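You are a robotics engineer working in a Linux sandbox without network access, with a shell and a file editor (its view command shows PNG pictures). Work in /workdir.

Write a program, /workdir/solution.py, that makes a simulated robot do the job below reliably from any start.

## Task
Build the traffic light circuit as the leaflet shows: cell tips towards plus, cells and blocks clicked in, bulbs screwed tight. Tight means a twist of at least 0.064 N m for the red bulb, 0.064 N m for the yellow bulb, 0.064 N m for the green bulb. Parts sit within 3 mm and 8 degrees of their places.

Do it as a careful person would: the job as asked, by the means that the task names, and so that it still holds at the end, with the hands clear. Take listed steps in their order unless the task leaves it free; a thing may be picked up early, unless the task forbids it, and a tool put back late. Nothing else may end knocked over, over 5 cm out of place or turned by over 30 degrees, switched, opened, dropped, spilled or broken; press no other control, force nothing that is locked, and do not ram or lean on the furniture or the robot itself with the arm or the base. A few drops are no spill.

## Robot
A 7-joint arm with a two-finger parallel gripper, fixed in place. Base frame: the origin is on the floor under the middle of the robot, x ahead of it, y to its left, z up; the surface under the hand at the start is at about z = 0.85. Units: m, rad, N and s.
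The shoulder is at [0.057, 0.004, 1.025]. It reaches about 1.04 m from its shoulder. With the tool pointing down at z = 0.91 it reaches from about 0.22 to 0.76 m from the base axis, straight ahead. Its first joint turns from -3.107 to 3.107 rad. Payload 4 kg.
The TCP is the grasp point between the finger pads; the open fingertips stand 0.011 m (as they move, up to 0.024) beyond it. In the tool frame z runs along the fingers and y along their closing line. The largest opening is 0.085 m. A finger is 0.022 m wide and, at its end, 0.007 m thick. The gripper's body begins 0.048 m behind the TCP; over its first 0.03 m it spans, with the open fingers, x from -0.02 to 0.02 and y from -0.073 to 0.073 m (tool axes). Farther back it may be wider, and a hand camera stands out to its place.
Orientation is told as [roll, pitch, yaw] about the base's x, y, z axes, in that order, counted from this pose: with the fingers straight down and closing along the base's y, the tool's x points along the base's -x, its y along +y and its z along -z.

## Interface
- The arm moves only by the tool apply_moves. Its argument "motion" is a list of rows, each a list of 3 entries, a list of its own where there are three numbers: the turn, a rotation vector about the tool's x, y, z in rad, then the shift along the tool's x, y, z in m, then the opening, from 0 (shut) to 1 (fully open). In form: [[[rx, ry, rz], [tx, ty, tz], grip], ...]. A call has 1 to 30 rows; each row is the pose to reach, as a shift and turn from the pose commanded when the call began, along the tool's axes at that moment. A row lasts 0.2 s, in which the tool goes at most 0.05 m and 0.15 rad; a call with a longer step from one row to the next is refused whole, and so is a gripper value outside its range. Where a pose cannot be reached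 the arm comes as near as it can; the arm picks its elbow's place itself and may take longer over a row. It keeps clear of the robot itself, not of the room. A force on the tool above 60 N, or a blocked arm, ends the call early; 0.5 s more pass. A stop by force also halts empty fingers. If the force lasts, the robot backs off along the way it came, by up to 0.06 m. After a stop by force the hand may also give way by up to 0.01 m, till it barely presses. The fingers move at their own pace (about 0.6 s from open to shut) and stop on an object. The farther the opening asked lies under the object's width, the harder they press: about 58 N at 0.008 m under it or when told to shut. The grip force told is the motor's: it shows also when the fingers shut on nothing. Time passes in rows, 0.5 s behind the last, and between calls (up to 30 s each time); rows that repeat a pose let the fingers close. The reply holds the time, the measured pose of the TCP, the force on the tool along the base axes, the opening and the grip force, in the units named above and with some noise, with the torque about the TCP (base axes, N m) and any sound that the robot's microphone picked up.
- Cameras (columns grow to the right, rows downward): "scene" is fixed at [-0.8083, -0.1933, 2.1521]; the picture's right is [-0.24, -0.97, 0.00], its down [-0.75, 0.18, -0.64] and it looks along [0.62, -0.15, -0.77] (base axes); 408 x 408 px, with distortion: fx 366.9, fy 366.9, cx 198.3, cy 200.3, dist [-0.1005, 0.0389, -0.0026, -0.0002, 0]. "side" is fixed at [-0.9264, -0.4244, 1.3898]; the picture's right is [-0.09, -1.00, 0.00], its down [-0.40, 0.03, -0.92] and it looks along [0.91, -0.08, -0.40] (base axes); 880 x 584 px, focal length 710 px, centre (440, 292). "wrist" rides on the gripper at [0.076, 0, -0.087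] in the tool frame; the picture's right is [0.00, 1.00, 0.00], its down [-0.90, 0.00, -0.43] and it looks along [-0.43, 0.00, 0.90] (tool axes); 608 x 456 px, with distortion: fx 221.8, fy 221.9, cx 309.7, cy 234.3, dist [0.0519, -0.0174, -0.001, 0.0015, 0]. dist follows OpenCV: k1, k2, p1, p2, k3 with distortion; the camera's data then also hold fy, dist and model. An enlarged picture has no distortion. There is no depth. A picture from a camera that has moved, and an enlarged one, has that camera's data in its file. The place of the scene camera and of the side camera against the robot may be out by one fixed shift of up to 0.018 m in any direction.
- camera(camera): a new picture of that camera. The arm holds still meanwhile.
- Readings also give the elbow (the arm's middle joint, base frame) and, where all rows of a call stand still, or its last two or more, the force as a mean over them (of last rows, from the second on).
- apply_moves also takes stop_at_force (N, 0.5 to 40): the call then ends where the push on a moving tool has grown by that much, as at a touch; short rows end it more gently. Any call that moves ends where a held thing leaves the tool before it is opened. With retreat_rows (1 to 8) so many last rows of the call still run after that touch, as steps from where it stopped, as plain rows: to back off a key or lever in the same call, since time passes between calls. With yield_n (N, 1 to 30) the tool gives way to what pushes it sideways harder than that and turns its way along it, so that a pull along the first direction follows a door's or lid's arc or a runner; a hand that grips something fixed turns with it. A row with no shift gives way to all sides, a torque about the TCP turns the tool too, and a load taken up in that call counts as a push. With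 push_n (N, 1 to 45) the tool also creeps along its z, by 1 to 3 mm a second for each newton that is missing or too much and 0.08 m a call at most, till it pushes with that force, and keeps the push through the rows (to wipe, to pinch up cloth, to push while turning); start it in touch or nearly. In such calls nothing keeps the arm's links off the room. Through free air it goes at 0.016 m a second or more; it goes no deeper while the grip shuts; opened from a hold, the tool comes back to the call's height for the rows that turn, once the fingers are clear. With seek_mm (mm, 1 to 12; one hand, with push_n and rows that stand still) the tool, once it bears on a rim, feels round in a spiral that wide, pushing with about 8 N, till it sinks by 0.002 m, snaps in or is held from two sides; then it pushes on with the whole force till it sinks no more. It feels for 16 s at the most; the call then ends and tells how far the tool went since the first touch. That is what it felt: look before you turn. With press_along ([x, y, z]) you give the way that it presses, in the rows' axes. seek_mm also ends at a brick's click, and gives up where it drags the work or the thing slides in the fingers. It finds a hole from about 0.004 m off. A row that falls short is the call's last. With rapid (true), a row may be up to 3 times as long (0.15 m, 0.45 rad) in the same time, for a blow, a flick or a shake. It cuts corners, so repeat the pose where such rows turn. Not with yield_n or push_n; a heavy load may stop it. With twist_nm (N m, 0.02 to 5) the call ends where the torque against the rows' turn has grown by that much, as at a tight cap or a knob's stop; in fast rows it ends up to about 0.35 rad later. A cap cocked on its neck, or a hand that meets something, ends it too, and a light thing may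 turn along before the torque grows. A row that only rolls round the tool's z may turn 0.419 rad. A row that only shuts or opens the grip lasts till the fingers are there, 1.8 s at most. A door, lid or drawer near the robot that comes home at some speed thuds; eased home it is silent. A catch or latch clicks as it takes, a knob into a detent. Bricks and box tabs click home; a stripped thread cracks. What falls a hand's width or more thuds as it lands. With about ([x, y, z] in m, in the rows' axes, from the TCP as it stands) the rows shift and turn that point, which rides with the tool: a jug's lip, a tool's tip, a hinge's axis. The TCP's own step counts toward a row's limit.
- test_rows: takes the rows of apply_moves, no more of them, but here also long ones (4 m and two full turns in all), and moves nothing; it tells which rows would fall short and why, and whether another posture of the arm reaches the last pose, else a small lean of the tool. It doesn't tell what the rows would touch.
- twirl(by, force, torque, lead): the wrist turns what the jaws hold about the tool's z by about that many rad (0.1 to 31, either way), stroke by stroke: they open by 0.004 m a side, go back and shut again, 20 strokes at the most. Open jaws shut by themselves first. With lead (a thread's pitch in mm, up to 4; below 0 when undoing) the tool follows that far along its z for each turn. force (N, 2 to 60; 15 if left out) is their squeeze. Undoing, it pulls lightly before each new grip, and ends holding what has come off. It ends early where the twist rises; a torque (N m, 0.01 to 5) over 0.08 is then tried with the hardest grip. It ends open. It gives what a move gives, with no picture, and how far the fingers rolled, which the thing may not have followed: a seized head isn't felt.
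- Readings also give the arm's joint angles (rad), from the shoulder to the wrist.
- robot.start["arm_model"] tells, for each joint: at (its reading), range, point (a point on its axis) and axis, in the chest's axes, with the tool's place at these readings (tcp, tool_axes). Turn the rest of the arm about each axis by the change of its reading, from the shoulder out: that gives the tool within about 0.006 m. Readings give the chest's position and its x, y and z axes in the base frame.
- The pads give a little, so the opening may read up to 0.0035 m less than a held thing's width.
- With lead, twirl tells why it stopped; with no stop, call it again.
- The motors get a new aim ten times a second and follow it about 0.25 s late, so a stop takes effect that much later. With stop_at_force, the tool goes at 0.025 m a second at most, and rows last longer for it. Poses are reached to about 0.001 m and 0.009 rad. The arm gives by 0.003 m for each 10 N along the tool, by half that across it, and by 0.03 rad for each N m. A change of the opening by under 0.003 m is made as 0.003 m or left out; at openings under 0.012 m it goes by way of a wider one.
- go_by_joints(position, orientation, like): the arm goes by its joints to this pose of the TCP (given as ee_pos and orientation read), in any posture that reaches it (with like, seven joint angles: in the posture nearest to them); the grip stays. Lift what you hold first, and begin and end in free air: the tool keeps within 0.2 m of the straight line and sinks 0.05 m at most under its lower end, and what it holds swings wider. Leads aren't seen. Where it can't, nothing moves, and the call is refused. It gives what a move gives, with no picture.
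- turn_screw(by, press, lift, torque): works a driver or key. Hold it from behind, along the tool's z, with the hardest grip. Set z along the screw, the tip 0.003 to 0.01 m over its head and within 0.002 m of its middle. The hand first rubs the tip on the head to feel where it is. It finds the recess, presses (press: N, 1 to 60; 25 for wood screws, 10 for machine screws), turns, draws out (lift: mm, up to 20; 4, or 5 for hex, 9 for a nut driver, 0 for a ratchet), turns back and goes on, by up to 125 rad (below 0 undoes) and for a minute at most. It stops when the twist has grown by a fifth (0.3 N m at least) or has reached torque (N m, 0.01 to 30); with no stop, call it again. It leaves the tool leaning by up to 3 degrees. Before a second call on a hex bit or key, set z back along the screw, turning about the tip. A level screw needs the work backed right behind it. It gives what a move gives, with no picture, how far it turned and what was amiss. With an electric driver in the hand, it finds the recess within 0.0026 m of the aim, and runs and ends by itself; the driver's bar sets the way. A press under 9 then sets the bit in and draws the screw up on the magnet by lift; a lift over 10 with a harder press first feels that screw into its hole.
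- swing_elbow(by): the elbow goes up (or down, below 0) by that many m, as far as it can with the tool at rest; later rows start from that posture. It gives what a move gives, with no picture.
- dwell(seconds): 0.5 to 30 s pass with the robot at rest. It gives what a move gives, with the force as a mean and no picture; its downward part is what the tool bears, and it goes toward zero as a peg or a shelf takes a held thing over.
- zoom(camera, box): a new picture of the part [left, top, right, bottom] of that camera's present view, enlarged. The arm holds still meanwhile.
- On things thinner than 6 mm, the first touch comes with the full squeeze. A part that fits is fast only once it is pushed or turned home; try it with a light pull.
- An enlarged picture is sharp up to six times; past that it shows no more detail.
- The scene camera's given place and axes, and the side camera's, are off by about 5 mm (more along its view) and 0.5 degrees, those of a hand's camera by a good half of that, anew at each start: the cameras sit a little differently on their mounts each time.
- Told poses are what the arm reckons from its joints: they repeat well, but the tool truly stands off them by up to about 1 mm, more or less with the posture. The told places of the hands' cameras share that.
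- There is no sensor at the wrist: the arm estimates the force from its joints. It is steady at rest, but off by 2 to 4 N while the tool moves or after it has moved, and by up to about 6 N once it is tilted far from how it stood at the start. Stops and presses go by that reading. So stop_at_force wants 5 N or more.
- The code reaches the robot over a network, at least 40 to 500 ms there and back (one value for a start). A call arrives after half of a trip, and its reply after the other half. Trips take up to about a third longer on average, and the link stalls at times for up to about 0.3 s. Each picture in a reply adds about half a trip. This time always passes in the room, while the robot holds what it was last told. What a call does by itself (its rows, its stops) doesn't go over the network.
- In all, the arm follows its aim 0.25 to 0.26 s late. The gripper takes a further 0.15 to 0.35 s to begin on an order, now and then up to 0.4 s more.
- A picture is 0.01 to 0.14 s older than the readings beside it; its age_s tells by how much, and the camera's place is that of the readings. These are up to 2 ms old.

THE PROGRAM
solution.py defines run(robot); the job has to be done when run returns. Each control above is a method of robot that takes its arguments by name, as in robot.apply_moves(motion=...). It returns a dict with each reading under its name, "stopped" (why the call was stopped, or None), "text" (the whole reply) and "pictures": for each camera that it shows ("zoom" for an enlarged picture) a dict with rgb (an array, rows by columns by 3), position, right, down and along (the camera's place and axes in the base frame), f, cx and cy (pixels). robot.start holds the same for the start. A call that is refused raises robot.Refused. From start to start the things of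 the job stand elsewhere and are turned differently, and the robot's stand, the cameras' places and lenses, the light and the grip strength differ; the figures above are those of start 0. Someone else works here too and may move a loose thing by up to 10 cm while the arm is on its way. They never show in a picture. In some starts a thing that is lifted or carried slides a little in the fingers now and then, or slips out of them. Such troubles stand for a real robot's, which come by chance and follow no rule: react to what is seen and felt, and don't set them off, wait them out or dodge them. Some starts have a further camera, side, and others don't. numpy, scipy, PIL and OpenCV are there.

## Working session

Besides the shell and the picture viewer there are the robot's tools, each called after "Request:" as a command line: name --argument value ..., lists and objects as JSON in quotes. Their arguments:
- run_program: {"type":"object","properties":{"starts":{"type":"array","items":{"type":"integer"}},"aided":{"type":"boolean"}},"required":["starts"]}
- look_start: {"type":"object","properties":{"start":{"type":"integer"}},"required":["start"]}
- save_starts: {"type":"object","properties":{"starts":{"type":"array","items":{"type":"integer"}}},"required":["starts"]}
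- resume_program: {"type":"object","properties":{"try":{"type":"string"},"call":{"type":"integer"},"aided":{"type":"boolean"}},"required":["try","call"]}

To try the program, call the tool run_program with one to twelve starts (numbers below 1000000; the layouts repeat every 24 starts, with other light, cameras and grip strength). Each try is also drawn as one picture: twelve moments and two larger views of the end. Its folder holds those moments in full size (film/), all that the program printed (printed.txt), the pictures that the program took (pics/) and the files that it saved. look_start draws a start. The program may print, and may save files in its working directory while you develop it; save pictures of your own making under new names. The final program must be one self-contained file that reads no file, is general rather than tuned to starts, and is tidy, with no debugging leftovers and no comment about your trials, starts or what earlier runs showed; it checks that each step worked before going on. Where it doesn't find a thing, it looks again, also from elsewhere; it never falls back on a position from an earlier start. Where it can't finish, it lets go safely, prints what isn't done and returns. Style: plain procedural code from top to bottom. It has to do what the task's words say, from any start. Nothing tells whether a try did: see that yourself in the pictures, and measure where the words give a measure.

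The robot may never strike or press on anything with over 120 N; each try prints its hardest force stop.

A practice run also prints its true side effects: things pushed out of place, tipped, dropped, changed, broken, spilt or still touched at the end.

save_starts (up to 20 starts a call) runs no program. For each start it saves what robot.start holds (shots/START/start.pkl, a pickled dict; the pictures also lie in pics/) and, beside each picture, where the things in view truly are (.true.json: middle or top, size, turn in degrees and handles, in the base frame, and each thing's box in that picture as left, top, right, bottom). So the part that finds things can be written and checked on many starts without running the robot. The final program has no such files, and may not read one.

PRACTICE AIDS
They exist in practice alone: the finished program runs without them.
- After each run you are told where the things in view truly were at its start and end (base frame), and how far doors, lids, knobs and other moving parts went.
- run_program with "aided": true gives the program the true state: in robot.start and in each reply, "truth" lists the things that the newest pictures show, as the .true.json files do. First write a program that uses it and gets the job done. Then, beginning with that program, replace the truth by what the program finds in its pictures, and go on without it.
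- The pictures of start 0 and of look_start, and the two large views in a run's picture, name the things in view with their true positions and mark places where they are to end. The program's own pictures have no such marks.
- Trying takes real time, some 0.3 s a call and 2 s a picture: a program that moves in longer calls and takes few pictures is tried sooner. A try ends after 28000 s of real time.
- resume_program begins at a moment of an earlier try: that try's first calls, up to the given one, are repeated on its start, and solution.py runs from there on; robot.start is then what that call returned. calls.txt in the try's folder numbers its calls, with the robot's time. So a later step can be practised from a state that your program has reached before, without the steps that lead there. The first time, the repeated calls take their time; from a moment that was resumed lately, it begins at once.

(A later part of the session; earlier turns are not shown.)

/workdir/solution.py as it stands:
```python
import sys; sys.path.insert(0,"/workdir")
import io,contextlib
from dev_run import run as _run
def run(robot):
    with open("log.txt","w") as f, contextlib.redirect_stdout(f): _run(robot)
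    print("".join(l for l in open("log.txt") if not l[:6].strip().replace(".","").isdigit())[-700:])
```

```bash
cd /workdir; cat src/90_work.py; cat mkdev.sh build.py
```

```text
# ---------------------------------------------------------------- taking and putting

TOUCH = 8
MOST_SURVEYS = 12


def back_off(job):
    move(job, within_reach(job.arm, shifted(job.tool, way_out(job.tool) * HOVER)), 0.02)


def reach_for(job, part, tool, width):
    """Brings the open fingers down round the part, after a last look that it is still there."""
    set_opening(job, width + SPARE_GAP)
    chart_room(job)
    travel(job, shifted(tool, way_out(tool) * HOVER))
    view = close_picture(job, part.pose[0], 0.04)
    seen, share = fit_edges(job, [view], part.kind, part.pose, (MM, 3 * MM, MM, 0.02, 0.02, 0.02), tool[1])
    if share < max(0.6 - 0.07 * job.troubles, 0.3):
        raise Trouble("it no longer lies as it did")
    part.failed_grips.append(tool)
    shift = tool[1][:, 1] * ((seen[0] - part.pose[0]) @ tool[1][:, 1])
    part.pose, tool = shifted(part.pose, shift), shifted(tool, shift)
    close = shifted(tool, way_out(tool) * 0.7 * HOVER)
    follow(job, between(job.tool, close, 5 * MM) + between(close, tool, 4 * MM), stop_at_force=TOUCH)
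    if apart(job.tool, tool)[0] > 4 * MM:
        back_off(job)
        raise Trouble("the fingers met something on the way down")


def squared(kind, hold):
    """A part's pose in the tool frame, turned to lie flat against the pads."""
    closing = hold[1][1]
    across = is_round(kind) and abs(closing[2]) < 0.7
    flat = unit(closing * ((1, 1, 0) if across else np.abs(closing) == np.abs(closing).max()))
    hold = hold[0], turn_onto(hold[1] @ flat, Y) @ hold[1]
    return rolled_towards(hold, Y) if across else hold


def close_on(job, part, width):
    """Shuts the fingers: hard on a block or a cell, but on a bulb only till they hold."""
    set_opening(job, width - 3.5 * MM if is_bulb(part.kind) else 0)
    while job.reply["grip_force"] < 9 and job.opening > 24 * MM:
        set_opening(job, job.opening - 3 * MM)


def take(job, part):
    chart_room(job, part)
    plan = choose_grip(job, part)
    if plan.square and plan.spot.use == "stand":
        chart_room(job)
        refit(job, plan.spot.base, look_at(job, pose_of(plan.spot)[0], 0.1, 2))
    reach_for(job, part, plan.tool, plan.width)
    job.taken_at = job.tool
    close_on(job, part, plan.width)
    if holds_nothing(job) or (plan.square and abs(job.gap - plan.width) > 4.5 * MM):
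        set_opening(job, plan.width + SPARE_GAP)
        back_off(job)
        raise Trouble("the fingers did not close on it")
    job.held, job.plan, job.outline, part.failed_grips, part.presses = part, plan, None, [], 0
    job.hold = chain(invert(job.taken_at), part.pose)
    if plan.square:
        job.hold = squared(part.kind, job.hold)
    look_at_hand(job)
    if not move(job, within_reach(job.arm, shifted(job.tool, Z * HOVER)), 0.012) or holds_nothing(job):
        raise Trouble("it did not come up with the fingers")


def release(job):
    job.held.pose, job.held.seen_in, job.held = chain(job.tool, job.hold), False, None
    set_opening(job, job.gap + SPARE_GAP)
    back_off(job)


def touch_down(job, goal):
    """Gets plumb over the goal and sinks gently to it, and a little past it, till something is felt; False if nothing is."""
    above = shifted(goal, Z * min(job.tool[0][2] - goal[0][2], 25 * MM))
    way = between(job.tool, above, 5 * MM) + between(above, shifted(goal, -Z * 10 * MM), 3 * MM)
    return not follow(job, way, stop_at_force=TOUCH)


def press(job, force):
    """Pushes down step by step till it clicks or the force is reached, then takes most of the load off; True at a click."""
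    for _ in range(12):
        clicked = "snap" in job.sounds
        if job.reply["wrist_force"][2] > force or not move(job, shifted(job.tool, -Z * 3 * MM)) or clicked:
            break
    for _ in range(4):
        if job.reply["wrist_force"][2] > 10:
            move(job, shifted(job.tool, Z * (job.reply["wrist_force"][2] - 5) * 0.3 * MM), 5 * MM)
    return "snap" in job.sounds


def line_up(job, spot):
    """Brings the held part over a spot and measures both in one picture; gives the tool's pose for the spot."""
    before = job.hold
    travel(job, shifted(chain(pose_of(spot), invert(job.hold)), Z * HOVER))
    view = look_at_hand(job)
    if max(np.array(apart(before, job.hold)) / (8 * MM, 7 * DEG)) > 1:
        raise Trouble("it has slid far in the fingers")
    refit(job, spot.base, [view])
    return chain(pose_of(spot), invert(job.hold))


def sink_into(job, spot, goal, clicks):
    """Lowers the held part onto its spot, feeling for the holes if it stops short; False if it does not get there."""
    job.sounds, deep_enough = "", goal[0][2] + (14 if clicks and job.held.kind is CELL else 7.5) * MM
    if not touch_down(job, goal):
        return False
    if job.tool[0][2] > goal[0][2] + 22 * MM:
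        back_off(job)
        raise Moved(f"something is in the way over the {spot.base.name}")
    if spot.use == "lay" or (clicks and press(job, 22)):
        return True
    if job.tool[0][2] > deep_enough:
        follow(job, [job.tool] * 2, push_n=22 if clicks else 11, seek_mm=4, press_along=(-Z @ job.tool[1]).tolist())
    if clicks and job.tool[0][2] < deep_enough and press(job, 47):
        return True
    return goal[0][2] - 4.5 * MM < job.tool[0][2] < deep_enough


def put(job, part):
    """Puts the held part into the board or, if it is not held the right way for that, onto a tray."""
    chart_room(job, part)
    spot = choose_spot(job, part, job.plan)
    if spot is None:
        put_back(job)
        raise Trouble("there is no room to put it down as it sits in the hand")
    fitting, bulb = spot.use == "fit", is_bulb(part.kind)
    goal = shifted(line_up(job, spot), Z * 3 * MM * (fitting and bulb))
    if not sink_into(job, spot, goal, fitting and not bulb) or holds_nothing(job):
        back_off(job)
        spot.choice.value += 5 * (not fitting)
        raise Trouble(f"it does not go onto its place on the {spot.base.name}")
    part.fast = fitting and not bulb and "snap" in job.sounds
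    release(job)
    part.seen_in = fitting and looks_seated(job, part)


def upright_over(job, point, yaws):
    """The tool pointing straight down at a point, at the yaw of these that suits the wrist best."""
    return max(((point, turn(Z * yaw) @ DOWN) for yaw in yaws), key=lambda pose: -abs(posture(job.arm, pose)[0][6]))


def press_home(job, part):
    """Presses a part into its seat with the fingertips, set on its body either side of the middle."""
    gap = 22 * MM
    top = part.pose[0] + Z * ((13 if part.kind is CELL else 10) * MM + fingertip(gap))
    tool = upright_over(job, top, yaw_of(job.board.pose) + (part.kind is CELL) * np.pi / 2 + np.array([0, np.pi]))
    set_opening(job, gap)
    travel(job, shifted(tool, Z * HOVER))
    job.sounds = ""
    clicked = touch_down(job, tool) and press(job, 47)
    part.fast = clicked or over_seat(job, part) < 2 * MM
    back_off(job)


def twist_felt(job):
    """Gives the bulb between the fingers a small turn, and tells the twist with which it resists."""
    set_opening(job, 24 * MM)
    move(job, (job.tool[0], job.tool[1] @ turn(Z * 0.15)))
    loaded = keep(job, job.robot.dwell(seconds=0.6))["wrist_torque"][2]
    set_opening(job, 36 * MM)
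    return loaded - keep(job, job.robot.dwell(seconds=0.6))["wrist_torque"][2]


def screw_in(job, part):
    """Turns a bulb that stands in its holder till it is tight."""
    part.pose = shifted(chain(job.board.pose, part.slot), Z * 4 * MM)
    tool = upright_over(job, part.pose[0] + Z * (fingertip(27 * MM) - 8 * MM), [polar(job.arm, part.pose[0])[0] + np.pi])
    set_opening(job, 38 * MM)
    travel(job, shifted(tool, Z * HOVER))
    refit(job, job.board, [enlarged_picture(job, HAND_BOX)])
    tool = np.r_[place(job.board.pose, part.slot[0])[:2], tool[0][2]], tool[1]
    if move(job, tool, 4 * MM, stop_at_force=TOUCH):
        keep(job, job.robot.twirl(by=19, force=15, torque=0.08, lead=2))
        part.fast = any(twist_felt(job) > 0.12 for _ in range(3))
    back_off(job)


# ---------------------------------------------------------------- the job

def parts_in_order():
    """The parts in the leaflet's order, each with its seat in the board's frame."""
    seats = [(CELL, (x, CELL_ROW, 16)) for x in (-28, 28)] + [(FUSE, (COLUMNS["blue"], HOLDER_ROW, 10))]
    for kinds, row, height in ((HOLDERS, HOLDER_ROW, 10), (BULBS, HOLDER_ROW, 50.6), (BUTTONS, BUTTON_ROW, 10)):
        seats += [(kind, (COLUMNS[kind.colour], row, height)) for kind in kinds]
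    return [Record(kind=kind, slot=(np.array(seat) * MM, LYING if kind is CELL else np.eye(3)), pose=None, leads=[],
                   fast=False, seen_in=False, searched=False, presses=0, failed_grips=[]) for kind, seat in seats]


def open_job(robot):
    job = Record(robot=robot, arm=read_arm(robot.start), sounds="", opening=FULL_GAP, mounts=[], mount_error=ORIGIN,
                 parts=parts_in_order(), trays=[], far_views=[], surveyed=[], clutter=None, room=None,
                 held=None, surveys=0, stale=True, troubles=0)
    job.lens = make_view(job, keep(job, robot.start)["pictures"]["wrist"])
    return job


def next_step(job, part):
    """Does the next thing that brings the part nearer to being fast in its seat."""
    if job.stale:
        survey(job)
    if job.held:
        put(job, job.held)
        return
    if not part.seen_in and over_seat(job, part) is not None:
        inspect(job, [part], part.pose[0], 0.09)
    if part.seen_in and part.fast:
        return
    bulb = is_bulb(part.kind)
    if part.seen_in and (bulb or part.presses < 2):
        part.presses, part.seen_in = part.presses + 1, False
        (screw_in if bulb else press_home)(job, part)
        if not part.fast:
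            raise Trouble("it did not come tight" if bulb else "it did not click in")
        part.seen_in = looks_seated(job, part)
        return
    locate(job, part)
    rise = over_seat(job, part)
    if rise is not None and (bulb or rise < 2 * MM):
        part.seen_in, part.fast = True, not bulb
    else:
        take(job, part)


def note_loss(job):
    """If the fingers have lost their part, it is looked for under the hand next."""
    if job.held and keep(job, job.robot.dwell(seconds=0.5)) and holds_nothing(job):
        under = place(job.tool, job.hold[0])
        job.held.pose, job.held = (np.r_[under[:2], ground(job, under[None]) + 12 * MM], LYING), None


def put_back(job):
    """Sets a held part down where it was taken."""
    note_loss(job)
    if job.held:
        with suppress(Trouble):
            travel(job, within_reach(job.arm, shifted(job.taken_at, Z * HOVER)))
        touch_down(job, job.taken_at)
        release(job)


def fit_part(job, part):
    """Works on one part till it is fast in its seat and seen there, or has given too much trouble."""
    job.troubles = 0
    for _ in range(30):
        if (part.fast and part.seen_in) or job.troubles > 9:
            break
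        try:
            next_step(job, part)
        except (Trouble, job.robot.Refused) as trouble:
            print(f"{part.kind.name}: {trouble}")
            job.troubles += 1
            job.stale = job.stale or (isinstance(trouble, Moved) and job.surveys < MOST_SURVEYS)
            note_loss(job)
            if job.troubles % 4 == 0:
                put_back(job)
    put_back(job)


def bulb_and_holder(job):
    return list(zip(*([part for part in job.parts if part.kind in kinds] for kinds in (BULBS, HOLDERS))))


def build(job):
    """Fits the parts in their order, then looks the board over; a holder is proved by the tight bulb in it."""
    for part in job.parts:
        if not any(part is bulb and not holder.fast for bulb, holder in bulb_and_holder(job)):
            fit_part(job, part)
    proved = [holder for bulb, holder in bulb_and_holder(job) if bulb.fast]
    job.troubles = 2
    inspect(job, [part for part in job.parts if part.fast and not any(part is holder for holder in proved)], job.board.pose[0], 0.12)


def run(robot):
    job = open_job(robot)
    try:
        find_board(job)
        for _ in range(2):
            if not all(part.fast for part in job.parts):
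                build(job)
    except (Trouble, robot.Refused) as trouble:
        print(f"Stopped: {trouble}")
        put_back(job)
    move(job, within_reach(job.arm, shifted(job.tool, Z * max(1.2 - job.tool[0][2], 0))))
    missing = [part.kind.name for part in job.parts if not part.fast]
    print("Not done: " + ", ".join(missing) if missing else "The circuit is built.")
#!/bin/sh
# freezes the present source into a dev solution.py
cd /workdir && python3 build.py && printf 'import sys; sys.path.insert(0,"/workdir")\nimport io,contextlib\nfrom dev_run import run as _run\ndef run(robot):\n    with open("log.txt","w") as f, contextlib.redirect_stdout(f): _run(robot)\n    print("".join(l for l in open("log.txt") if not l[:6].strip().replace(".","").isdigit())[-700:])\n' > solution.py
import glob,sys
src=''.join(open(f).read() for f in sorted(glob.glob('/workdir/src/*.py'))).rstrip()+'\n'
open('/workdir/main.py','w').write(src)
if 'final' in sys.argv: open('/workdir/solution.py','w').write(src)
```

```bash
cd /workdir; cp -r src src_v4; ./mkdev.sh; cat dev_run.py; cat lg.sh
```

```text
"dev wrapper: logs and saves pictures"
import sys,os,time,pickle,traceback; sys.path.insert(0,'/workdir')
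import numpy as np, cv2
import main as m, devlib
N=[0]; J=[None]
def desc(tool):
    t=np.degrees(np.arccos(min(1,-tool[1][2,2]))); return '%+.0f/%.0f'%(t*(1 if tool[1][2,0]>=0 else -1),np.degrees(np.arcsin(abs(tool[1][2,1]))))
def log(*a):
    j=J[0]; print('%6.1f'%(j.reply.get('clock',0) if j else 0),*a,flush=True)
def wrap(name,after=None,before=None):
    f=getattr(m,name)
    def g(*a,**k):
        b=before(*a,**k) if before else None
        try: r=f(*a,**k)
        except m.Trouble:
            if after and name in('look_at_hand','reach_for'): dump(name+'_bad')
            raise
        if after: after(r,b,*a,**k)
        return r
    setattr(m,name,g)
VIEWS=[]
def dump(tag,n=1,kind=None,pose=None):
    j=J[0]; N[0]+=1; ims=[]
    for i,v in enumerate(VIEWS[-n:]):
        devlib.save('d%03d_%s_%d'%(N[0],tag,i),v,kind=kind and kind.name,fit=pose,hold=getattr(j,'hold',None),balance=getattr(j,'balance',None),bases=[b.pose for b in(j.board,*j.trays)])
        ims.append(devlib.overlay(j,v,kind,pose) if kind else v.rgb)
    cv2.imwrite('d%03d_%s.jpg'%(N[0],tag),np.hstack(ims)[...,::-1]); return 'd%03d'%N[0]
def mm(v): return np.round(np.array(v)*1000,1).tolist()
def versus(kind,pose):
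    T=[t for t in TRUTH.values() if t['name'].replace('bulb holder','holder') in kind.name or t['name']==kind.name]
    if not T: return ''
    c=devlib.true_centre(kind,pose); t=min(T,key=lambda t:np.linalg.norm(c-t['centre']))
    return 'err%s tt%s'%(np.round((c-t['centre'])*1000).astype(int).tolist(),t['tilt'])
TRUTH={}
def a_view(r,b,job,pic):
    J[0]=job; VIEWS.append(r); del VIEWS[:-40]
class Spy:
    def __init__(s,r): s.r=r
    def __getattr__(s,n):
        f=getattr(s.r,n)
        if n not in('zoom','camera'): return f
        def g(**k):
            reply=f(**k)
            if reply.get('truth'): TRUTH.clear(); TRUTH.update(enumerate(reply['truth']))
            return reply
        return g
wrap('make_view',a_view)
SH=[None]
def a_fit(r,b,*a,**k): SH[0]=(r[1],a[2],r[0])
wrap('fit_edges',a_fit)
LASTID=[None]
wrap('identify',lambda r,b,*a:LASTID.__setitem__(0,r))
wrap('calibrate',lambda r,b,job,v:log('calibrate %.2f'%r,mm(job.board.pose[0]),mm(job.mount_error[0]),np.round(m.turn_of(job.mount_error[1])/m.DEG,2)))
def a_survey(r,b,job):
    log('survey',[mm(t.pose[0][:2]) for t in job.trays],'missing',[p.kind.name for p in job.parts if p.pose is None])
    cv2.imwrite('map%d.jpg'%job.surveys,devlib.show_heights(job,job.room[1],half=(0.65,0.36))[...,::-1])
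    os.makedirs('sv%d'%job.surveys,exist_ok=True)
    for i,v in enumerate(VIEWS[-38:]): devlib.save('sv%d/%02d'%(job.surveys,i),v,balance=job.balance,bases=[b.pose for b in(job.board,*job.trays)])
wrap('survey',a_survey)
def a_look_for(r,b,job,part,point):
    f=LASTID[0]; f=f if f and f.share else None
    log('look_for',part.kind.name,r,f and '%s sh%.2f v%.0f tilt%.0f r%.2f'%(f.kind.name if f.kind is not part.kind else '',f.share,f.value,np.degrees(np.arccos(f.pose[1][2,2])),m.polar(job.arm,f.pose[0])[1]),f and mm(f.pose[0]-point),versus(part.kind,part.pose) if r else '',dump('look',3,f and f.kind,f and f.pose))
wrap('look_for',a_look_for)
wrap('choose_grip',lambda r,b,job,part:r and log('  grip %.1f w%.0f %s m%d > %s'%(r.price,r.width*1000,desc(r.tool),m.margins_kept(job,m.stack([r.tool]),m.hand_points(r.width+m.SPARE_GAP),0.0014)[0],r.spot.use if r.square else 'OBLIQUE')))
wrap('choose_spot',lambda r,b,job,part,s:r and log('  spot',r.use,desc(m.chain(m.pose_of(r),m.invert(job.hold)))))
wrap('reach_for',lambda r,b,job,part,tool,w:log('  reached sh%.2f'%SH[0][0],mm(job.tool[0]-tool[0]),job.reply['stopped'] or '',dump('reach',1,part.kind,SH[0][2])))
wrap('take',lambda r,b,job,part:log('  took gap %.1f %.0fN'%(job.gap*1000,job.reply['grip_force']),job.reply['stopped'] or '','q3 %.2f'%job.reply['joint angles'][2]))
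def a_hand(r,b,job):
    k=job.held.kind; p=m.chain(r.tool,job.hold)
    log('  hand sh%.2f'%m.fit_edges(job,[r],k,p,m.UNMOVED)[1],mm(job.hold[0]-b[0]),np.round(m.turn_of(job.hold[1]@b[1].T)/m.DEG,1).tolist(),versus(k,p),dump('hand',1,k,p))
wrap('look_at_hand',a_hand,lambda job:job.hold)
FF=[None]
wrap('fit_flat',lambda r,b,*a:FF.__setitem__(0,r))
wrap('refit',lambda r,b,job,base,v:log('    refit',base.name[:5],'%d/%d'%FF[0][1:],mm((FF[0][0][0]-b[0])[:2]),'%.2f'%np.degrees(m.wrap(m.yaw_of(FF[0][0])-m.yaw_of(b)))),lambda job,base,v:base.pose)
G=[None]
wrap('line_up',lambda r,b,job,s:G.__setitem__(0,r))
def a_follow(r,b,job,poses,**o):
    if 'seek_mm' in o: log('  SOUGHT left %.1f'%((job.tool[0][2]-G[0][0][2])*1000),mm(job.tool[0]-b[0]),(job.reply['stopped'] or '')[:60],job.sounds)
    elif job.reply['stopped'] and 'stop_at_force' not in o: log('  STOPPED',job.reply['stopped'][:90],np.round(job.reply['wrist_force']).tolist(),mm(job.tool[0]))
wrap('follow',a_follow,lambda job,*a,**k:job.tool)

wrap('touch_down',lambda r,b,job,goal:log('  touch left %.1f'%((job.tool[0][2]-goal[0][2])*1000),np.round(job.reply['wrist_force']).tolist(),'' if r else 'NOTHING FELT',job.sounds))
def a_seated(r,b,job,p):
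    seat=m.chain(job.board.pose,p.slot)
    log('seated',p.kind.name,r,'fast' if p.fast else '','c%.2f dz%.1f'%(m.coloured_share(job,VIEWS[-1],p.kind,seat),(SH[0][2][0][2]-seat[0][2])*1000),versus(p.kind,seat),dump('seat',1,p.kind,seat))
wrap('looks_seated',a_seated)
class Cap(BaseException): pass
CAP=2900
FM=[0]
def a_keep(r,b,job,reply):
    if reply.get('clock',0)>CAP: raise Cap()
    FM[0]=max(FM[0],reply['wrist_force'][2])
    if reply.get('heard') and reply['heard']!='snap': log('    HEARD',reply['heard'])
    if 'out of reach' in reply['text'] and 'short by' in reply['text']: log('    SHORT',reply['text'].split('out of reach')[1][33:120].split('\n')[0],np.round(reply['joint angles'],1).tolist())
    if 'fingers rolled' in reply: log('  twirl',reply['fingers rolled'],reply['stopped'],mm(job.tool[0])[2])
wrap('keep',a_keep)
wrap('press',lambda r,b,job,f:log('  pressed',r,'sank %.1f'%((b-job.tool[0][2])*1000),'max %.0f now %.0f'%(FM[0],job.reply['wrist_force'][2])),lambda job,f:(FM.__setitem__(0,0),job.tool[0][2])[1])
wrap('twist_felt',lambda r,b,job:log('  twist %.2f'%r))
wrap('unwind',lambda r,b,job:log('  UNWIND from',np.round(b,2).tolist(),'to',np.round(job.reply['joint angles'],2).tolist()),lambda job:job.reply['joint angles'])
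def a_inspect(r,b,job,parts,point,radius):
    for p in parts:
        seat=m.chain(job.board.pose,p.slot)
        log('inspect',p.kind.name,'in' if p.seen_in else 'NOT IN','fast' if p.fast else '',mm(p.pose[0]-seat[0]),'%.0fdeg'%np.degrees(np.arccos(min(1,p.pose[1][:,2]@seat[1][:,2]))),'sh%.2f c%.2f'%(m.fit_edges(job,VIEWS[-3:],p.kind,p.pose,m.IN_LINE)[1],np.median([m.coloured_share(job,v,p.kind,p.pose) for v in VIEWS[-3:]])),dump('insp',3,p.kind,p.pose) if len(parts)==1 else '')
    if len(parts)>1: dump('final',3)
wrap('inspect',a_inspect)
def run(robot):
    t=time.process_time(); w=time.time()
    try: m.run(Spy(robot))
    except Cap: print('CAP')
    except Exception: print(traceback.format_exc()[-600:])
    import resource; log('cpu %.0f wall %.0f mem %d'%(time.process_time()-t,time.time()-w,resource.getrusage(0).ru_maxrss/1024))
#!/bin/sh
# compact log: lg.sh RUN [from] [to]
awk -v a=${2:-0} -v b=${3:-99999} '{t=($1+0>0)?$1+0:t} t>=a&&t<=b' runs/$1/log.txt | grep -v -E "refit|  spot|took|hand sh.* \[0.0, 0.0, 0.0\]|twist" | sed -E 's/^ *([0-9]+)\.[0-9] +/\1 /; s/, /,/g; s/\.0\b//g; s/look_for/LF/; s/ block//; s/  +/ /g; s/the twist at the wrist rose to the torque asked for/T/; s/stopped in row 2: //' | cut -c1-120
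```

Request:
run_program --starts '[35,28,41,42,43,44]' --aided true

```text
start 35: the program ran to its end; ended at 1426 s after 742 calls; force stops 0; side effects: none; picture: runs/028_start35/film.png
truly, at the start (base frame, m): circuit board middle [0.474, -0.309, 0.871], turned -137.0 degrees; round cell middle [0.257, -0.644, 0.881], turned -176.0 degrees; round cell middle [0.343, -0.627, 0.881], turned 62.0 degrees; fuse block middle [0.18, -0.562, 0.875], turned -135.0 degrees; red bulb holder middle [0.725, -0.173, 0.879], turned -135.0 degrees; yellow bulb holder middle [0.731, -0.442, 0.862], turned -39.0 degrees; green bulb holder middle [0.781, -0.117, 0.879], turned -135.0 degrees; red bulb middle [0.494, -0.539, 0.864], turned 107.0 degrees; yellow bulb middle [0.372, -0.425, 0.862], turned 120.0 degrees; green bulb middle [0.141, -0.488, 0.864], turned 10.0 degrees; red button block middle [0.59, -0.152, 0.876], turned -135.0 degrees; yellow button block middle [0.686, 0.067, 0.862], turned -115.0 degrees; green button block middle [0.647, -0.096, 0.876], turned -135.0 degrees; bulb board middle [0.276, -0.545, 0.862], turned -135.0 degrees
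truly, at the end (base frame, m): circuit board middle [0.474, -0.309, 0.871], turned -137.0 degrees; round cell middle [0.499, -0.379, 0.887], turned -137.0 degrees; round cell middle [0.541, -0.339, 0.887], turned -137.0 degrees; fuse block middle [0.403, -0.372, 0.878], turned -137.0 degrees; red bulb holder middle [0.535, -0.25, 0.882], turned -137.0 degrees; yellow bulb holder middle [0.491, -0.291, 0.882], turned 43.0 degrees; green bulb holder middle [0.447, -0.332, 0.882], turned -137.0 degrees; red bulb middle [0.535, -0.25, 0.915], turned 174.0 degrees; yellow bulb middle [0.491, -0.291, 0.915], turned -108.0 degrees; green bulb middle [0.447, -0.332, 0.915], turned 154.0 degrees; red button block middle [0.497, -0.209, 0.88], turned -137.0 degrees; yellow button block middle [0.453, -0.25, 0.88], turned -137.0 degrees; green button block middle [0.409, -0.29, 0.88], turned -137.0 degrees; plug block board middle [0.685, -0.135, 0.859], turned -135.0 degrees
green bulb: it no longer lies as it did
The circuit is built.

start 28: the program ran to its end; ended at 1368 s after 833 calls; force stops 0; side effects: none; picture: runs/028_start28/film.png
truly, at the start (base frame, m): circuit board middle [0.319, -0.246, 0.871], turned -129.0 degrees; round cell middle [0.33, -0.526, 0.863], turned -134.0 degrees; round cell middle [0.086, -0.35, 0.881], turned 4.0 degrees; fuse block middle [0.142, -0.65, 0.862], turned -26.0 degrees; red bulb holder middle [0.737, -0.066, 0.862], turned 112.0 degrees; yellow bulb holder middle [0.527, -0.159, 0.879], turned -135.0 degrees; green bulb holder middle [0.64, -0.046, 0.879], turned -135.0 degrees; red bulb middle [0.161, -0.51, 0.877], turned -134.0 degrees; yellow bulb middle [0.217, -0.453, 0.877], turned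 -134.0 degrees; green bulb middle [0.105, -0.568, 0.877], turned -134.0 degrees; red button block middle [0.449, -0.081, 0.876], turned -135.0 degrees; yellow button block middle [0.562, 0.032, 0.876], turned -135.0 degrees; green button block middle [0.538, 0.123, 0.862], turned -1.0 degrees; board marker middle [0.498, -0.329, 0.859], turned 49.0 degrees; plug block board middle [0.544, -0.064, 0.859], turned -135.0 degrees; big barcoded slide box middle [0.431, -0.516, 0.877], turned -131.0 degrees
truly, at the end (base frame, m): circuit board middle [0.319, -0.246, 0.871], turned -129.0 degrees; round cell middle [0.391, -0.266, 0.887], turned -129.0 degrees; round cell middle [0.354, -0.311, 0.887], turned -129.0 degrees; fuse block middle [0.258, -0.319, 0.878], turned 51.0 degrees; red bulb holder middle [0.371, -0.179, 0.882], turned -129.0 degrees; yellow bulb holder middle [0.334, -0.226, 0.882], turned -129.0 degrees; green bulb holder middle [0.296, -0.272, 0.882], turned -129.0 degrees; red bulb middle [0.371, -0.179, 0.915], turned 127.0 degrees; yellow bulb middle [0.334, -0.226, 0.915], turned -129.0 degrees; green bulb middle [0.296, -0.273, 0.915], turned 168.0 degrees; red button block middle [0.327, -0.144, 0.88], turned -129.0 degrees; yellow button block middle [0.29, -0.19, 0.88], turned 51.0 degrees; green button block middle [0.252, -0.237, 0.88], turned 51.0 degrees; board marker middle [0.498, -0.329, 0.859], turned 49.0 degrees; big barcoded slide box middle [0.431, -0.516, 0.877], turned -131.0 degrees; bulb board middle [0.12, -0.467, 0.862], turned -135.0 degrees
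red holder: it no longer lies as it did
red holder: it is not where it was looked for
The circuit is built.

start 41: the program ran to its end; ended at 1144 s after 690 calls; force stops 0; side effects: none; picture: runs/028_start41/film.png
truly, at the start (base frame, m): circuit board middle [0.434, -0.275, 0.871], turned -142.0 degrees; round cell middle [0.323, -0.409, 0.881], turned -98.0 degrees; round cell middle [0.288, -0.489, 0.881], turned -133.0 degrees; fuse block middle [0.145, -0.527, 0.875], turned -135.0 degrees; red bulb holder middle [0.689, -0.138, 0.879], turned -135.0 degrees; yellow bulb holder middle [0.508, -0.056, 0.866], turned 135.0 degrees; green bulb holder middle [0.583, 0.016, 0.866], turned 135.0 degrees; red bulb middle [0.208, -0.35, 0.864], turned 68.0 degrees; yellow bulb middle [0.339, -0.495, 0.877], turned -135.0 degrees; green bulb middle [0.302, -0.652, 0.864], turned 50.0 degrees; red button block middle [0.555, -0.117, 0.876], turned -135.0 degrees; yellow button block middle [0.668, -0.004, 0.876], turned -135.0 degrees; green button block middle [0.672, 0.1, 0.862], turned 123.0 degrees; board marker middle [0.605, -0.364, 0.859], turned 49.0 degrees; plug block board middle [0.651, -0.099, 0.859], turned -135.0 degrees
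truly, at the end (base frame, m): circuit board middle [0.434, -0.276, 0.871], turned -142.0 degrees; round cell middle [0.499, -0.311, 0.887], turned -142.0 degrees; round cell middle [0.453, -0.347, 0.887], turned -142.0 degrees; fuse block middle [0.358, -0.332, 0.878], turned -142.0 degrees; red bulb holder middle [0.5, -0.222, 0.882], turned -142.0 degrees; yellow bulb holder middle [0.453, -0.259, 0.882], turned 38.0 degrees; green bulb holder middle [0.406, -0.296, 0.882], turned 38.0 degrees; red bulb middle [0.5, -0.222, 0.915], turned 88.0 degrees; yellow bulb middle [0.453, -0.259, 0.915], turned 127.0 degrees; green bulb middle [0.406, -0.296, 0.915], turned 99.0 degrees; red button block middle [0.466, -0.178, 0.88], turned -142.0 degrees; yellow button block middle [0.418, -0.214, 0.88], turned 38.0 degrees; green button block middle [0.371, -0.251, 0.88], turned -142.0 degrees; plug block board middle [0.651, -0.099, 0.859], turned -135.0 degrees
The circuit is built.

start 42: the program ran to its end; ended at 1975 s after 1013 calls; force stops 0; side effects: none; picture: runs/028_start42/film.png
truly, at the start (base frame, m): circuit board middle [0.343, -0.284, 0.871], turned -138.0 degrees; round cell middle [0.124, -0.502, 0.881], turned -16.0 degrees; round cell middle [0.184, -0.429, 0.881], turned 132.0 degrees; fuse block middle [0.039, -0.491, 0.875], turned -135.0 degrees; red bulb holder middle [0.583, -0.103, 0.879], turned -135.0 degrees; yellow bulb holder middle [0.527, -0.159, 0.879], turned -135.0 degrees; green bulb holder middle [0.767, -0.054, 0.862], turned -57.0 degrees; red bulb middle [0.251, -0.557, 0.864], turned 107.0 degrees; yellow bulb middle [0.063, -0.348, 0.864], turned -164.0 degrees; green bulb middle [0.12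, -0.573, 0.877], turned -135.0 degrees; red button block middle [0.357, -0.085, 0.862], turned 133.0 degrees; yellow button block middle [0.64, 0.05, 0.865], turned 28.0 degrees; green button block middle [0.479, -0.215, 0.862], turned 73.0 degrees; bulb board middle [0.134, -0.474, 0.862], turned -135.0 degrees; big barcoded slide box middle [0.431, -0.516, 0.877], turned -131.0 degrees
truly, at the end (base frame, m): circuit board middle [0.343, -0.284, 0.871], turned -138.0 degrees; round cell middle [0.41, -0.315, 0.887], turned -138.0 degrees; round cell middle [0.367, -0.354, 0.887], turned -138.0 degrees; fuse block middle [0.272, -0.347, 0.878], turned 42.0 degrees; red bulb holder middle [0.405, -0.226, 0.882], turned -138.0 degrees; yellow bulb holder middle [0.361, -0.266, 0.882], turned -138.0 degrees; green bulb holder middle [0.316, -0.307, 0.882], turned -138.0 degrees; red bulb middle [0.405, -0.226, 0.915], turned 91.0 degrees; yellow bulb middle [0.361, -0.267, 0.915], turned 44.0 degrees; green bulb middle [0.316, -0.307, 0.915], turned 21.0 degrees; red button block middle [0.367, -0.184, 0.88], turned -138.0 degrees; yellow button block middle [0.323, -0.225, 0.88], turned -138.0 degrees; green button block middle [0.278, -0.265, 0.88], turned 42.0 degrees; bulb board middle [0.135, -0.473, 0.862], turned -135.0 degrees
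yellow button block: the arm did not get there: stopped in row 6: the held thing left the tool; the commanded pose is now the measured one
yellow button block: it is not where it was looked for
green button block: the arm did not get there: stopped in row 18: the held thing left the tool; the commanded pose is now the measured one
green button block: it is not where it was looked for
The circuit is built.

start 43: the program ran to its end; ended at 1137 s after 699 calls; force stops 0; side effects: none; picture: runs/028_start43/film.png
truly, at the start (base frame, m): circuit board middle [0.389, -0.369, 0.871], turned -142.0 degrees; round cell middle [0.239, -0.526, 0.881], turned 25.0 degrees; round cell middle [0.02, -0.557, 0.881], turned 129.0 degrees; fuse block middle [0.072, -0.591, 0.875], turned -138.0 degrees; red bulb holder middle [0.615, 0.001, 0.866], turned 45.0 degrees; yellow bulb holder middle [0.562, -0.265, 0.879], turned -135.0 degrees; green bulb holder middle [0.746, 0.01, 0.862], turned -101.0 degrees; red bulb middle [0.209, -0.622, 0.877], turned -138.0 degrees; yellow bulb middle [0.268, -0.568, 0.877], turned -138.0 degrees; green bulb middle [0.15, -0.676, 0.877], turned -138.0 degrees; red button block middle [0.656, -0.277, 0.865], turned -45.0 degrees; yellow button block middle [0.768, -0.104, 0.862], turned 46.0 degrees; green button block middle [0.541, -0.131, 0.876], turned -135.0 degrees; bulb board middle [0.169, -0.578, 0.862], turned -138.0 degrees
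truly, at the end (base frame, m): circuit board middle [0.389, -0.37, 0.871], turned -142.0 degrees; round cell middle [0.453, -0.405, 0.887], turned -142.0 degrees; round cell middle [0.408, -0.441, 0.887], turned -142.0 degrees; fuse block middle [0.313, -0.426, 0.878], turned 38.0 degrees; red bulb holder middle [0.455, -0.316, 0.882], turned -142.0 degrees; yellow bulb holder middle [0.407, -0.353, 0.882], turned -142.0 degrees; green bulb holder middle [0.36, -0.39, 0.882], turned -142.0 degrees; red bulb middle [0.455, -0.316, 0.915], turned 110.0 degrees; yellow bulb middle [0.407, -0.353, 0.915], turned -132.0 degrees; green bulb middle [0.36, -0.39, 0.915], turned -71.0 degrees; red button block middle [0.42, -0.272, 0.88], turned -142.0 degrees; yellow button block middle [0.373, -0.308, 0.88], turned -142.0 degrees; green button block middle [0.326, -0.345, 0.88], turned -142.0 degrees; board marker middle [0.534, -0.435, 0.859], turned 49.0 degrees; bulb board middle [0.168, -0.578, 0.862], turned -138.0 degrees; big barcoded slide box middle [0.467, -0.622, 0.877], turned -131.0 degrees
The circuit is built.

start 44: the program ran to its end; ended at 1345 s after 771 calls; force stops 0; side effects: none; picture: runs/028_start44/film.png
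truly, at the start (base frame, m): circuit board middle [0.368, -0.274, 0.871], turned -137.0 degrees; round cell middle [0.25, -0.435, 0.881], turned 70.0 degrees; round cell middle [0.156, -0.592, 0.881], turned -175.0 degrees; fuse block middle [0.046, -0.453, 0.866], turned 138.0 degrees; red bulb holder middle [0.696, 0.011, 0.866], turned 41.0 degrees; yellow bulb holder middle [0.576, -0.193, 0.879], turned -139.0 degrees; green bulb holder middle [0.696, -0.087, 0.879], turned -139.0 degrees; red bulb middle [0.312, -0.578, 0.864], turned 120.0 degrees; yellow bulb middle [0.141, -0.349, 0.862], turned 28.0 degrees; green bulb middle [0.204, -0.664, 0.864], turned 41.0 degrees; red button block middle [0.504, -0.11, 0.876], turned -139.0 degrees; yellow button block middle [0.571, 0.079, 0.862], turned 112.0 degrees; green button block middle [0.564, -0.057, 0.876], turned -139.0 degrees; bulb board middle [0.17, -0.509, 0.862], turned -135.0 degrees
truly, at the end (base frame, m): circuit board middle [0.368, -0.275, 0.871], turned -137.0 degrees; round cell middle [0.436, -0.305, 0.887], turned -137.0 degrees; round cell middle [0.393, -0.345, 0.887], turned -138.0 degrees; fuse block middle [0.297, -0.338, 0.878], turned 42.0 degrees; red bulb holder middle [0.43, -0.216, 0.882], turned 43.0 degrees; yellow bulb holder middle [0.385, -0.256, 0.882], turned -137.0 degrees; green bulb holder middle [0.342, -0.297, 0.883], turned 43.0 degrees; red bulb middle [0.43, -0.216, 0.915], turned 53.0 degrees; yellow bulb middle [0.385, -0.256, 0.915], turned -82.0 degrees; green bulb middle [0.342, -0.297, 0.915], turned 72.0 degrees; red button block middle [0.392, -0.175, 0.88], turned -138.0 degrees; yellow button block middle [0.348, -0.215, 0.88], turned -138.0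 degrees; green button block middle [0.303, -0.256, 0.88], turned -138.0 degrees; bulb board middle [0.169, -0.509, 0.862], turned -135.0 degrees
The circuit is built.
```

```bash
cd /workdir; ./lg.sh 028_start42 | awk '$1>900' | cut -c1-130 | head -120
```

```text
902 reached sh0.67 [-1.2,-0.3,-0.3] d059
918 touch left -0.8 [-6,3,2] 
933 LF yellow bulb True sh0.74 v958 tilt5 r0.53 [0.9,-1.2,1.3] err[1,-1,-1] tt0 d062
933 grip 0 w27 +0/0 m5 > fit
945 reached sh0.93 [-0.8,1.8,-0.2] d063
946 hand sh0.38 [-0.1,-0.2,0] [0,-0.1,-0] err[2,-2,0] tt0 d064
953 hand sh0.42 [0.8,-0.5,0.6] [0,-0,0] err[1,-2,-1] tt0 d065
957 touch left 0.8 [-1,2,-1] 
960 seated yellow bulb True c0.97 dz4.9 err[0,0,-4] tt1 d066
1042 seated yellow bulb True fast c0.91 dz1.3 err[0,-1,0] tt0 d067
1058 LF green bulb True sh0.64 v657 tilt12 r0.58 [-0.8,0.9,0.7] err[1,-1,-1] tt0 d068
1058 grip 0 w27 +0/0 m5 > fit
1071 reached sh0.62 [-1.2,0.4,-1] d069
1073 hand sh0.66 [0.7,-0.1,0.6] [-0,-0.2,-0] err[1,-1,0] tt0 d070
1087 touch left 1 [1,1,3] 
1091 seated green bulb True c0.94 dz5.1 err[1,-1,-4] tt0 d072
1165 seated green bulb True fast c0.86 dz0.8 err[1,-1,0] tt0 d073
1183 LF red button True sh0.84 v1682 tilt90 r0.31 [-0.9,-0.1,0] err[1,0,0] tt90 d074
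1183 grip 4.6 w40 -0/0 m5 > lay
1194 reached sh0.82 [0.9,0.9,-0.1] d075
1196 hand sh0.75 [-0.3,-1,1] [0,0.1,0] err[0,0,-1] tt90 d076
1209 touch left -0.9 [-1,1,1] 
1223 LF red button True sh0.86 v1530 tilt91 r0.49 [1.6,-0.9,1] err[1,-1,0] tt90 d078
1223 grip 3 w40 +61/0 m5 > stand
1246 reached sh0.85 [-0.4,1.3,0.4] d079
1248 hand sh0.50 [-0.2,0.2,0.5] [-0,-0.3,0] err[1,-2,0] tt90 d080
1259 touch left -0.4 [-3,-1,5] 
1275 LF red button True sh0.92 v1444 tilt0 r0.53 [0.5,-0.1,0.5] err[0,-1,1] tt0 d082
1275 grip 0 w24 -0/0 m5 > fit
1286 reached sh1.00 [0.5,0.2,-0.2] d083
1288 hand sh0.80 [-0.2,-0.3,1.1] [-0,0.1,-0] err[0,-1,-1] tt0 d084
1299 touch left 0.6 [1,1,3] 
1305 pressed True sank 1.1 max 28 now 6
1308 seated red button True fast c0.92 dz-1.3 err[1,-1,0] tt0 d086
1321 LF yellow button True sh0.77 v1754 tilt107 r0.58 [-0.4,0.8,0.4] err[1,-1,0] tt109 d087
1321 grip 5.8 w40 -10/0 m3 > lay
1335 reached sh0.81 [0.2,1.2,-0.8] d088
1337 hand sh0.61 [0.2,-1.2,1] [0,0.1,-0] err[1,-1,0] tt109 d089
1351 touch left 0.1 [0,0,1] 
1365 LF yellow button True sh0.92 v1580 tilt91 r0.49 [0.9,-1.5,-0.1] err[1,0,0] tt90 d091
1365 grip 3 w40 +61/0 m5 > stand
1385 reached sh0.95 [-0.9,0,0.2] d092
1387 hand sh0.64 [0.4,0.9,0.5] [-0,-0.3,0] err[2,-1,-1] tt90 d093
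1399 touch left -0.6 [-3,-1,2] 
1413 LF yellow button True sh0.88 v1384 tilt1 r0.53 [0.3,-0.3,1] err[1,-1,1] tt0 d095
1413 grip 0 w24 -0/0 m5 > fit
1425 reached sh0.98 [-0.3,0.4,-0.3] d096
1427 hand sh0.85 [-0.3,0.2,1] [0,0.2,-0] err[1,-1,-1] tt0 d097
1431 HEARD thud
1431 STOPPED stopped in row 6: the held thing left the tool; the commanded pose is now the measured one [-0,1,1] [526.6,
yellow button: the arm did not get there: stopped in row 6: the held thing left the tool; the commanded pose is now the 
1442 LF yellow button False red button block sh0.01 v-592 tilt79 r0.49 [-0,-1.3,-1.2] d098
yellow button: it is not where it was looked for
1543 survey [[135.7,-473.6],[545.7,-64]] missing []
1585 LF yellow button True sh0.94 v1499 tilt0 r0.53 [0.1,-0,0.5] err[1,-1,1] tt0 d099
1585 grip 0 w24 +0/0 m5 > fit
1598 reached sh0.98 [-0.1,0.6,-0.8] d100
1600 hand sh0.86 [-0.3,-0.2,0.9] [0,0.2,-0.1] err[1,0,-1] tt0 d101
1611 touch left 0.8 [-1,1,3] 
1617 pressed False sank 0.1 max 23 now 7
1627 pressed True sank 1.3 max 51 now 9
1631 seated yellow button True fast c0.92 dz-1.2 err[1,0,0] tt0 d103
1641 LF green button True sh0.84 v1743 tilt90 r0.47 [0.3,-0.1,0] err[1,0,0] tt90 d104
1641 grip 4.6 w40 +1/1 m4 > lay
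1654 reached sh0.80 [-1,-0.3,-0.7] d105
1656 hand sh0.70 [0.2,0.3,0.8] [-0,-0.1,0.1] err[1,-1,-1] tt90 d106
1663 STOPPED stopped in row 18: the held thing left the tool; the commanded pose is now the measured on [-2,1,0] [538.3,
green button: the arm did not get there: stopped in row 18: the held thing left the tool; the commanded pose is now the 
1674 LF green button False red button block sh0.01 v-576 tilt102 r0.50 [-1.6,2.9,-2.5] d107
green button: it is not where it was looked for
1778 survey [[135.6,-473.5],[545.9,-63.9]] missing []
1821 LF green button True sh0.92 v1851 tilt90 r0.34 [0,0,0.4] err[0,0,1] tt90 d108
1821 grip 9 w42 +0/0 m5 > OBLIQUE
1837 reached sh0.79 [-0.9,0.2,-0.2] d109
1851 touch left 2.3 [-2,0,2] 
1867 LF green button True sh0.85 v1207 tilt90 r0.48 [-4.7,14.2,-5] err[0,0,0] tt90 d112
1867 grip 3.1 w24 -37/0 m5 > stand
1886 reached sh0.94 [0.2,1,-0.7] d113
1888 hand sh0.56 [0.5,-0.7,0.5] [-0,-0.3,-0] err[0,-1,0] tt90 d114
1902 touch left 0.4 [-6,3,4] 
1916 LF green button True sh0.87 v1401 tilt0 r0.58 [0.2,-0.2,-0.3] err[1,0,1] tt0 d116
1916 grip 0 w24 -0/0 m5 > fit
1929 reached sh0.98 [0.1,0.2,-0.8] d117
1930 hand sh0.74 [-0.2,-0.7,1.2] [-0,0.2,-0] err[1,-1,-1] tt0 d118
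1943 touch left 0.9 [-1,2,3] 
1949 pressed False sank 0 max 23 now 7
1956 pressed True sank 1 max 37 now 7
1960 seated green button True fast c0.94 dz-0.9 err[1,-1,0] tt0 d120
1971 inspect round cell in fast [1,0.8,-0.3] 1deg sh0.64 c0.91 
1971 inspect round cell in fast [-0.6,-0.5,-0.3] 2deg sh0.75 c0.92 
1971 inspect blue fuse in fast [-0.4,-0.1,-0.8] 1deg sh0.70 c0.89 
1971 inspect red bulb in fast [0,0,0] 0deg sh0.59 c0.94 
1971 inspect yellow bulb in fast [0,0,0] 0deg sh0.56 c0.97 
1971 inspect green bulb in fast [0,0,0] 0deg sh0.58 c0.92 
1971 inspect red button in fast [0.1,0.1,-0.3] 1deg sh0.79 c0.95 
1971 inspect yellow button in fast [-0.1,0.2,0.2] 1deg sh0.74 c0.96 
1971 inspect green button in fast [0.3,0.2,0.1] 1deg sh0.74 c0.96 
The circuit is built.
1974 cpu 226 wall 2979 mem 624
```

```bash
cd /workdir; grep -h -E "HEARD|STOPPED|SHORT|UNWIND|OBLIQUE|cpu|twist" runs/028_*/log.txt | grep -v "UNWIND from \[-2" | cut -c1-150 | awk '{printf "%s | ", $0; if (NR%2==0) print ""}' | sed 's/  */ /g' | head -50
```

```text
 9.1 UNWIND from [-0.25, 0.22, 0.35, 1.31, -0.08, 1.62, -2.56] to [-0.47, -0.26, 0.02, 1.61, 0.01, 1.36, -0.01] | 491.7 SHORT n: row 6 (row 6: the arm would meet the robot's body; short by 0.02 m and 0.087 rad) [-1.5, -0.6, -0.6, 1.5, -0.6, 2.0, 1.0] | 
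 493.6 SHORT n: row 2 (row 2: the arm would meet the robot's body; short by 0.03 m and 0.07 rad) [-1.5, -0.6, -0.6, 1.5, -0.6, 2.0, 1.1] | 501.9 UNWIND from [-1.5, -0.64, -0.57, 1.54, -0.62, 2.04, 1.08] to [0.35, -0.26, -0.01, 1.62, -0.01, 1.35, 0.02] | 
 592.4 grip 9.0 w50 +0/0 m5 > OBLIQUE | 897.8 twirl 12.322 the twist at the wrist rose to the torque asked for 938.1 | 
 903.3 twist 0.08 | 909.1 twist 0.21 | 
1008.7 twirl 12.322 the twist at the wrist rose to the torque asked for 937.0 | 1014.7 twist 0.09 | 
1020.6 twist 0.16 | 1123.1 twirl 12.322 the twist at the wrist rose to the torque asked for 936.0 | 
1129.2 twist 0.14 | 1368.4 cpu 161 wall 2264 mem 547 | 
 8.0 UNWIND from [-0.44, 0.06, 0.56, 1.3, -0.04, 1.78, -2.15] to [-0.9, -0.27, 0.03, 1.62, 0.01, 1.35, -0.01] | 72.8 SHORT n: row 1 (row 1: the arm would meet the robot's body; short by 0.021 m and 0.0 rad) [-1.5, -0.7, -0.6, 1.6, -0.6, 2.0, 1.2] | 
 74.9 SHORT n: row 1 (row 1: the arm would meet the robot's body; short by 0.019 m and 0.0 rad) [-1.5, -0.7, -0.6, 1.6, -0.6, 2.1, 1.2] | 77.2 SHORT n: row 1 (row 1: the arm would meet the robot's body; short by 0.013 m and 0.0 rad) [-1.5, -0.7, -0.6, 1.6, -0.6, 2.1, 1.2] | 
 83.8 UNWIND from [-1.51, -0.7, -0.55, 1.59, -0.64, 2.05, 1.17] to [0.44, -0.26, 0.0, 1.61, 0.0, 1.36, 0.0] | 731.5 twirl 12.078 the twist at the wrist rose to the torque asked for 938.2 | 
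 738.6 twist 0.11 | 745.8 twist 0.09 | 
 753.0 twist 0.20 | 952.8 twirl 12.252 the twist at the wrist rose to the torque asked for 937.4 | 
 959.5 twist 0.09 | 966.9 twist 0.21 | 
1175.6 twirl 12.252 the twist at the wrist rose to the torque asked for 939.2 | 1182.8 twist 0.09 | 
1189.7 twist 0.23 | 1425.4 cpu 112 wall 2262 mem 545 | 
 9.0 UNWIND from [-0.21, 0.22, 0.42, 1.28, -0.09, 1.65, -2.53] to [-0.5, -0.26, 0.02, 1.62, 0.0, 1.36, 0.01] | 63.6 SHORT n: row 1 (row 1: the arm would meet the robot's body; short by 0.023 m and 0.0 rad) [-1.5, -0.7, -0.6, 1.6, -0.6, 2.1, 1.2] | 
 65.3 SHORT n: row 1 (row 1: the arm would meet the robot's body; short by 0.022 m and 0.0 rad) [-1.5, -0.7, -0.6, 1.6, -0.6, 2.0, 1.2] | 67.0 SHORT n: row 1 (row 1: the arm would meet the robot's body; short by 0.016 m and 0.0 rad) [-1.5, -0.7, -0.6, 1.6, -0.6, 2.0, 1.2] | 
 73.7 UNWIND from [-1.51, -0.7, -0.56, 1.6, -0.64, 2.05, 1.17] to [0.44, -0.26, -0.01, 1.61, 0.0, 1.36, 0.0] | 655.4 twirl 12.252 the twist at the wrist rose to the torque asked for 936.8 | 
 661.4 twist 0.12 | 759.5 twirl 12.427 the twist at the wrist rose to the torque asked for 937.7 | 
 765.8 twist 0.09 | 771.5 twist 0.18 | 
 941.3 twirl 11.99 the twist at the wrist rose to the torque asked for 937.8 | 947.5 twist 0.10 | 
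 953.4 twist 0.33 | 1144.3 cpu 110 wall 1943 mem 547 | 
 7.3 UNWIND from [-0.82, 0.09, 0.46, 1.33, -0.04, 1.73, -1.87] to [-1.18, -0.26, 0.03, 1.61, 0.01, 1.36, -0.0] | 64.0 SHORT n: row 2 (row 2: the arm would meet the robot's body; short by 0.024 m and 0.105 rad) [-1.1, -0.3, -0.2, 1.6, -0.1, 1.6, 0.1] | 
 66.6 SHORT n: row 2 (row 2: the arm would meet the robot's body; short by 0.031 m and 0.122 rad) [-1.1, -0.3, -0.2, 1.6, -0.1, 1.6, 0.1] | 70.9 UNWIND from [-1.06, -0.31, -0.16, 1.63, -0.08, 1.61, 0.13] to [-0.74, -0.26, 0.02, 1.61, 0.0, 1.36, -0.0] | 
 454.8 grip 15.2 w43 +0/0 m3 > OBLIQUE | 860.8 twirl 12.235 the twist at the wrist rose to the torque asked for 937.6 | 
 868.2 twist 0.23 | 1026.9 twirl 12.147 the twist at the wrist rose to the torque asked for 937.9 | 
1034.0 twist 0.09 | 1040.9 twist 0.23 | 
1156.8 twirl 12.147 the twist at the wrist rose to the torque asked for 937.6 | 1164.0 twist 0.22 | 
1431.3 HEARD thud | 1431.3 STOPPED stopped in row 6: the held thing left the tool; the commanded pose is now the measured one [-0.0, 1.0, 1.0] [526.6, -149.9, 1009.4] | 
1663.6 STOPPED stopped in row 18: the held thing left the tool; the commanded pose is now the measured on [-2.0, 1.0, 0.0] [538.3, -162.4, 951.5] | 1821.2 grip 9.0 w42 +0/0 m5 > OBLIQUE | 
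1974.7 cpu 226 wall 2979 mem 624 | 7.5 UNWIND from [-0.87, 0.09, 0.37, 1.28, -0.04, 1.78, -1.91] to [-1.16, -0.26, 0.02, 1.62, 0.01, 1.35, -0.01] | 
 613.5 twirl 12.252 the twist at the wrist rose to the torque asked for 937.4 | 619.3 twist 0.09 | 
 625.4 twist 0.19 | 719.6 twirl 12.252 the twist at the wrist rose to the torque asked for 937.4 | 
 725.2 twist 0.10 | 730.7 twist 0.20 | 
 825.8 twirl 11.973 the twist at the wrist rose to the torque asked for 938.2 | 831.5 twist 0.21 | 
1136.8 cpu 110 wall 1956 mem 575 | 7.2 UNWIND from [-1.27, 0.09, 0.0, 1.42, 0.0, 1.63, -1.87] to [-1.21, -0.26, 0.04, 1.62, 0.02, 1.36, -0.02] | 
 55.3 SHORT n: row 2 (row 2: the arm would meet the robot's body; short by 0.031 m and 0.122 rad) [-1.1, -0.3, -0.2, 1.6, -0.1, 1.6, 0.1] | 57.3 SHORT n: row 2 (row 2: the arm would meet the robot's body; short by 0.031 m and 0.122 rad) [-1.1, -0.3, -0.2, 1.6, -0.1, 1.6, 0.1] | 
 61.0 UNWIND from [-1.06, -0.31, -0.18, 1.63, -0.09, 1.61, 0.14] to [-0.71, -0.27, 0.02, 1.62, 0.0, 1.36, -0.0] | 763.3 twirl 12.147 the twist at the wrist rose to the torque asked for 936.5 | 
 769.6 twist 0.12 | 776.0 twist 0.28 | 
 927.6 twirl 12.165 the twist at the wrist rose to the torque asked for 936.7 | 933.5 twist 0.10 | 
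 939.5 twist 0.29 | 1129.0 twirl 12.147 the twist at the wrist rose to the torque asked for 937.4 | 
1135.3 twist 0.10 | 1141.6 twist 0.23 | 
1345.3 cpu 117 wall 2251 mem 551 | 
```

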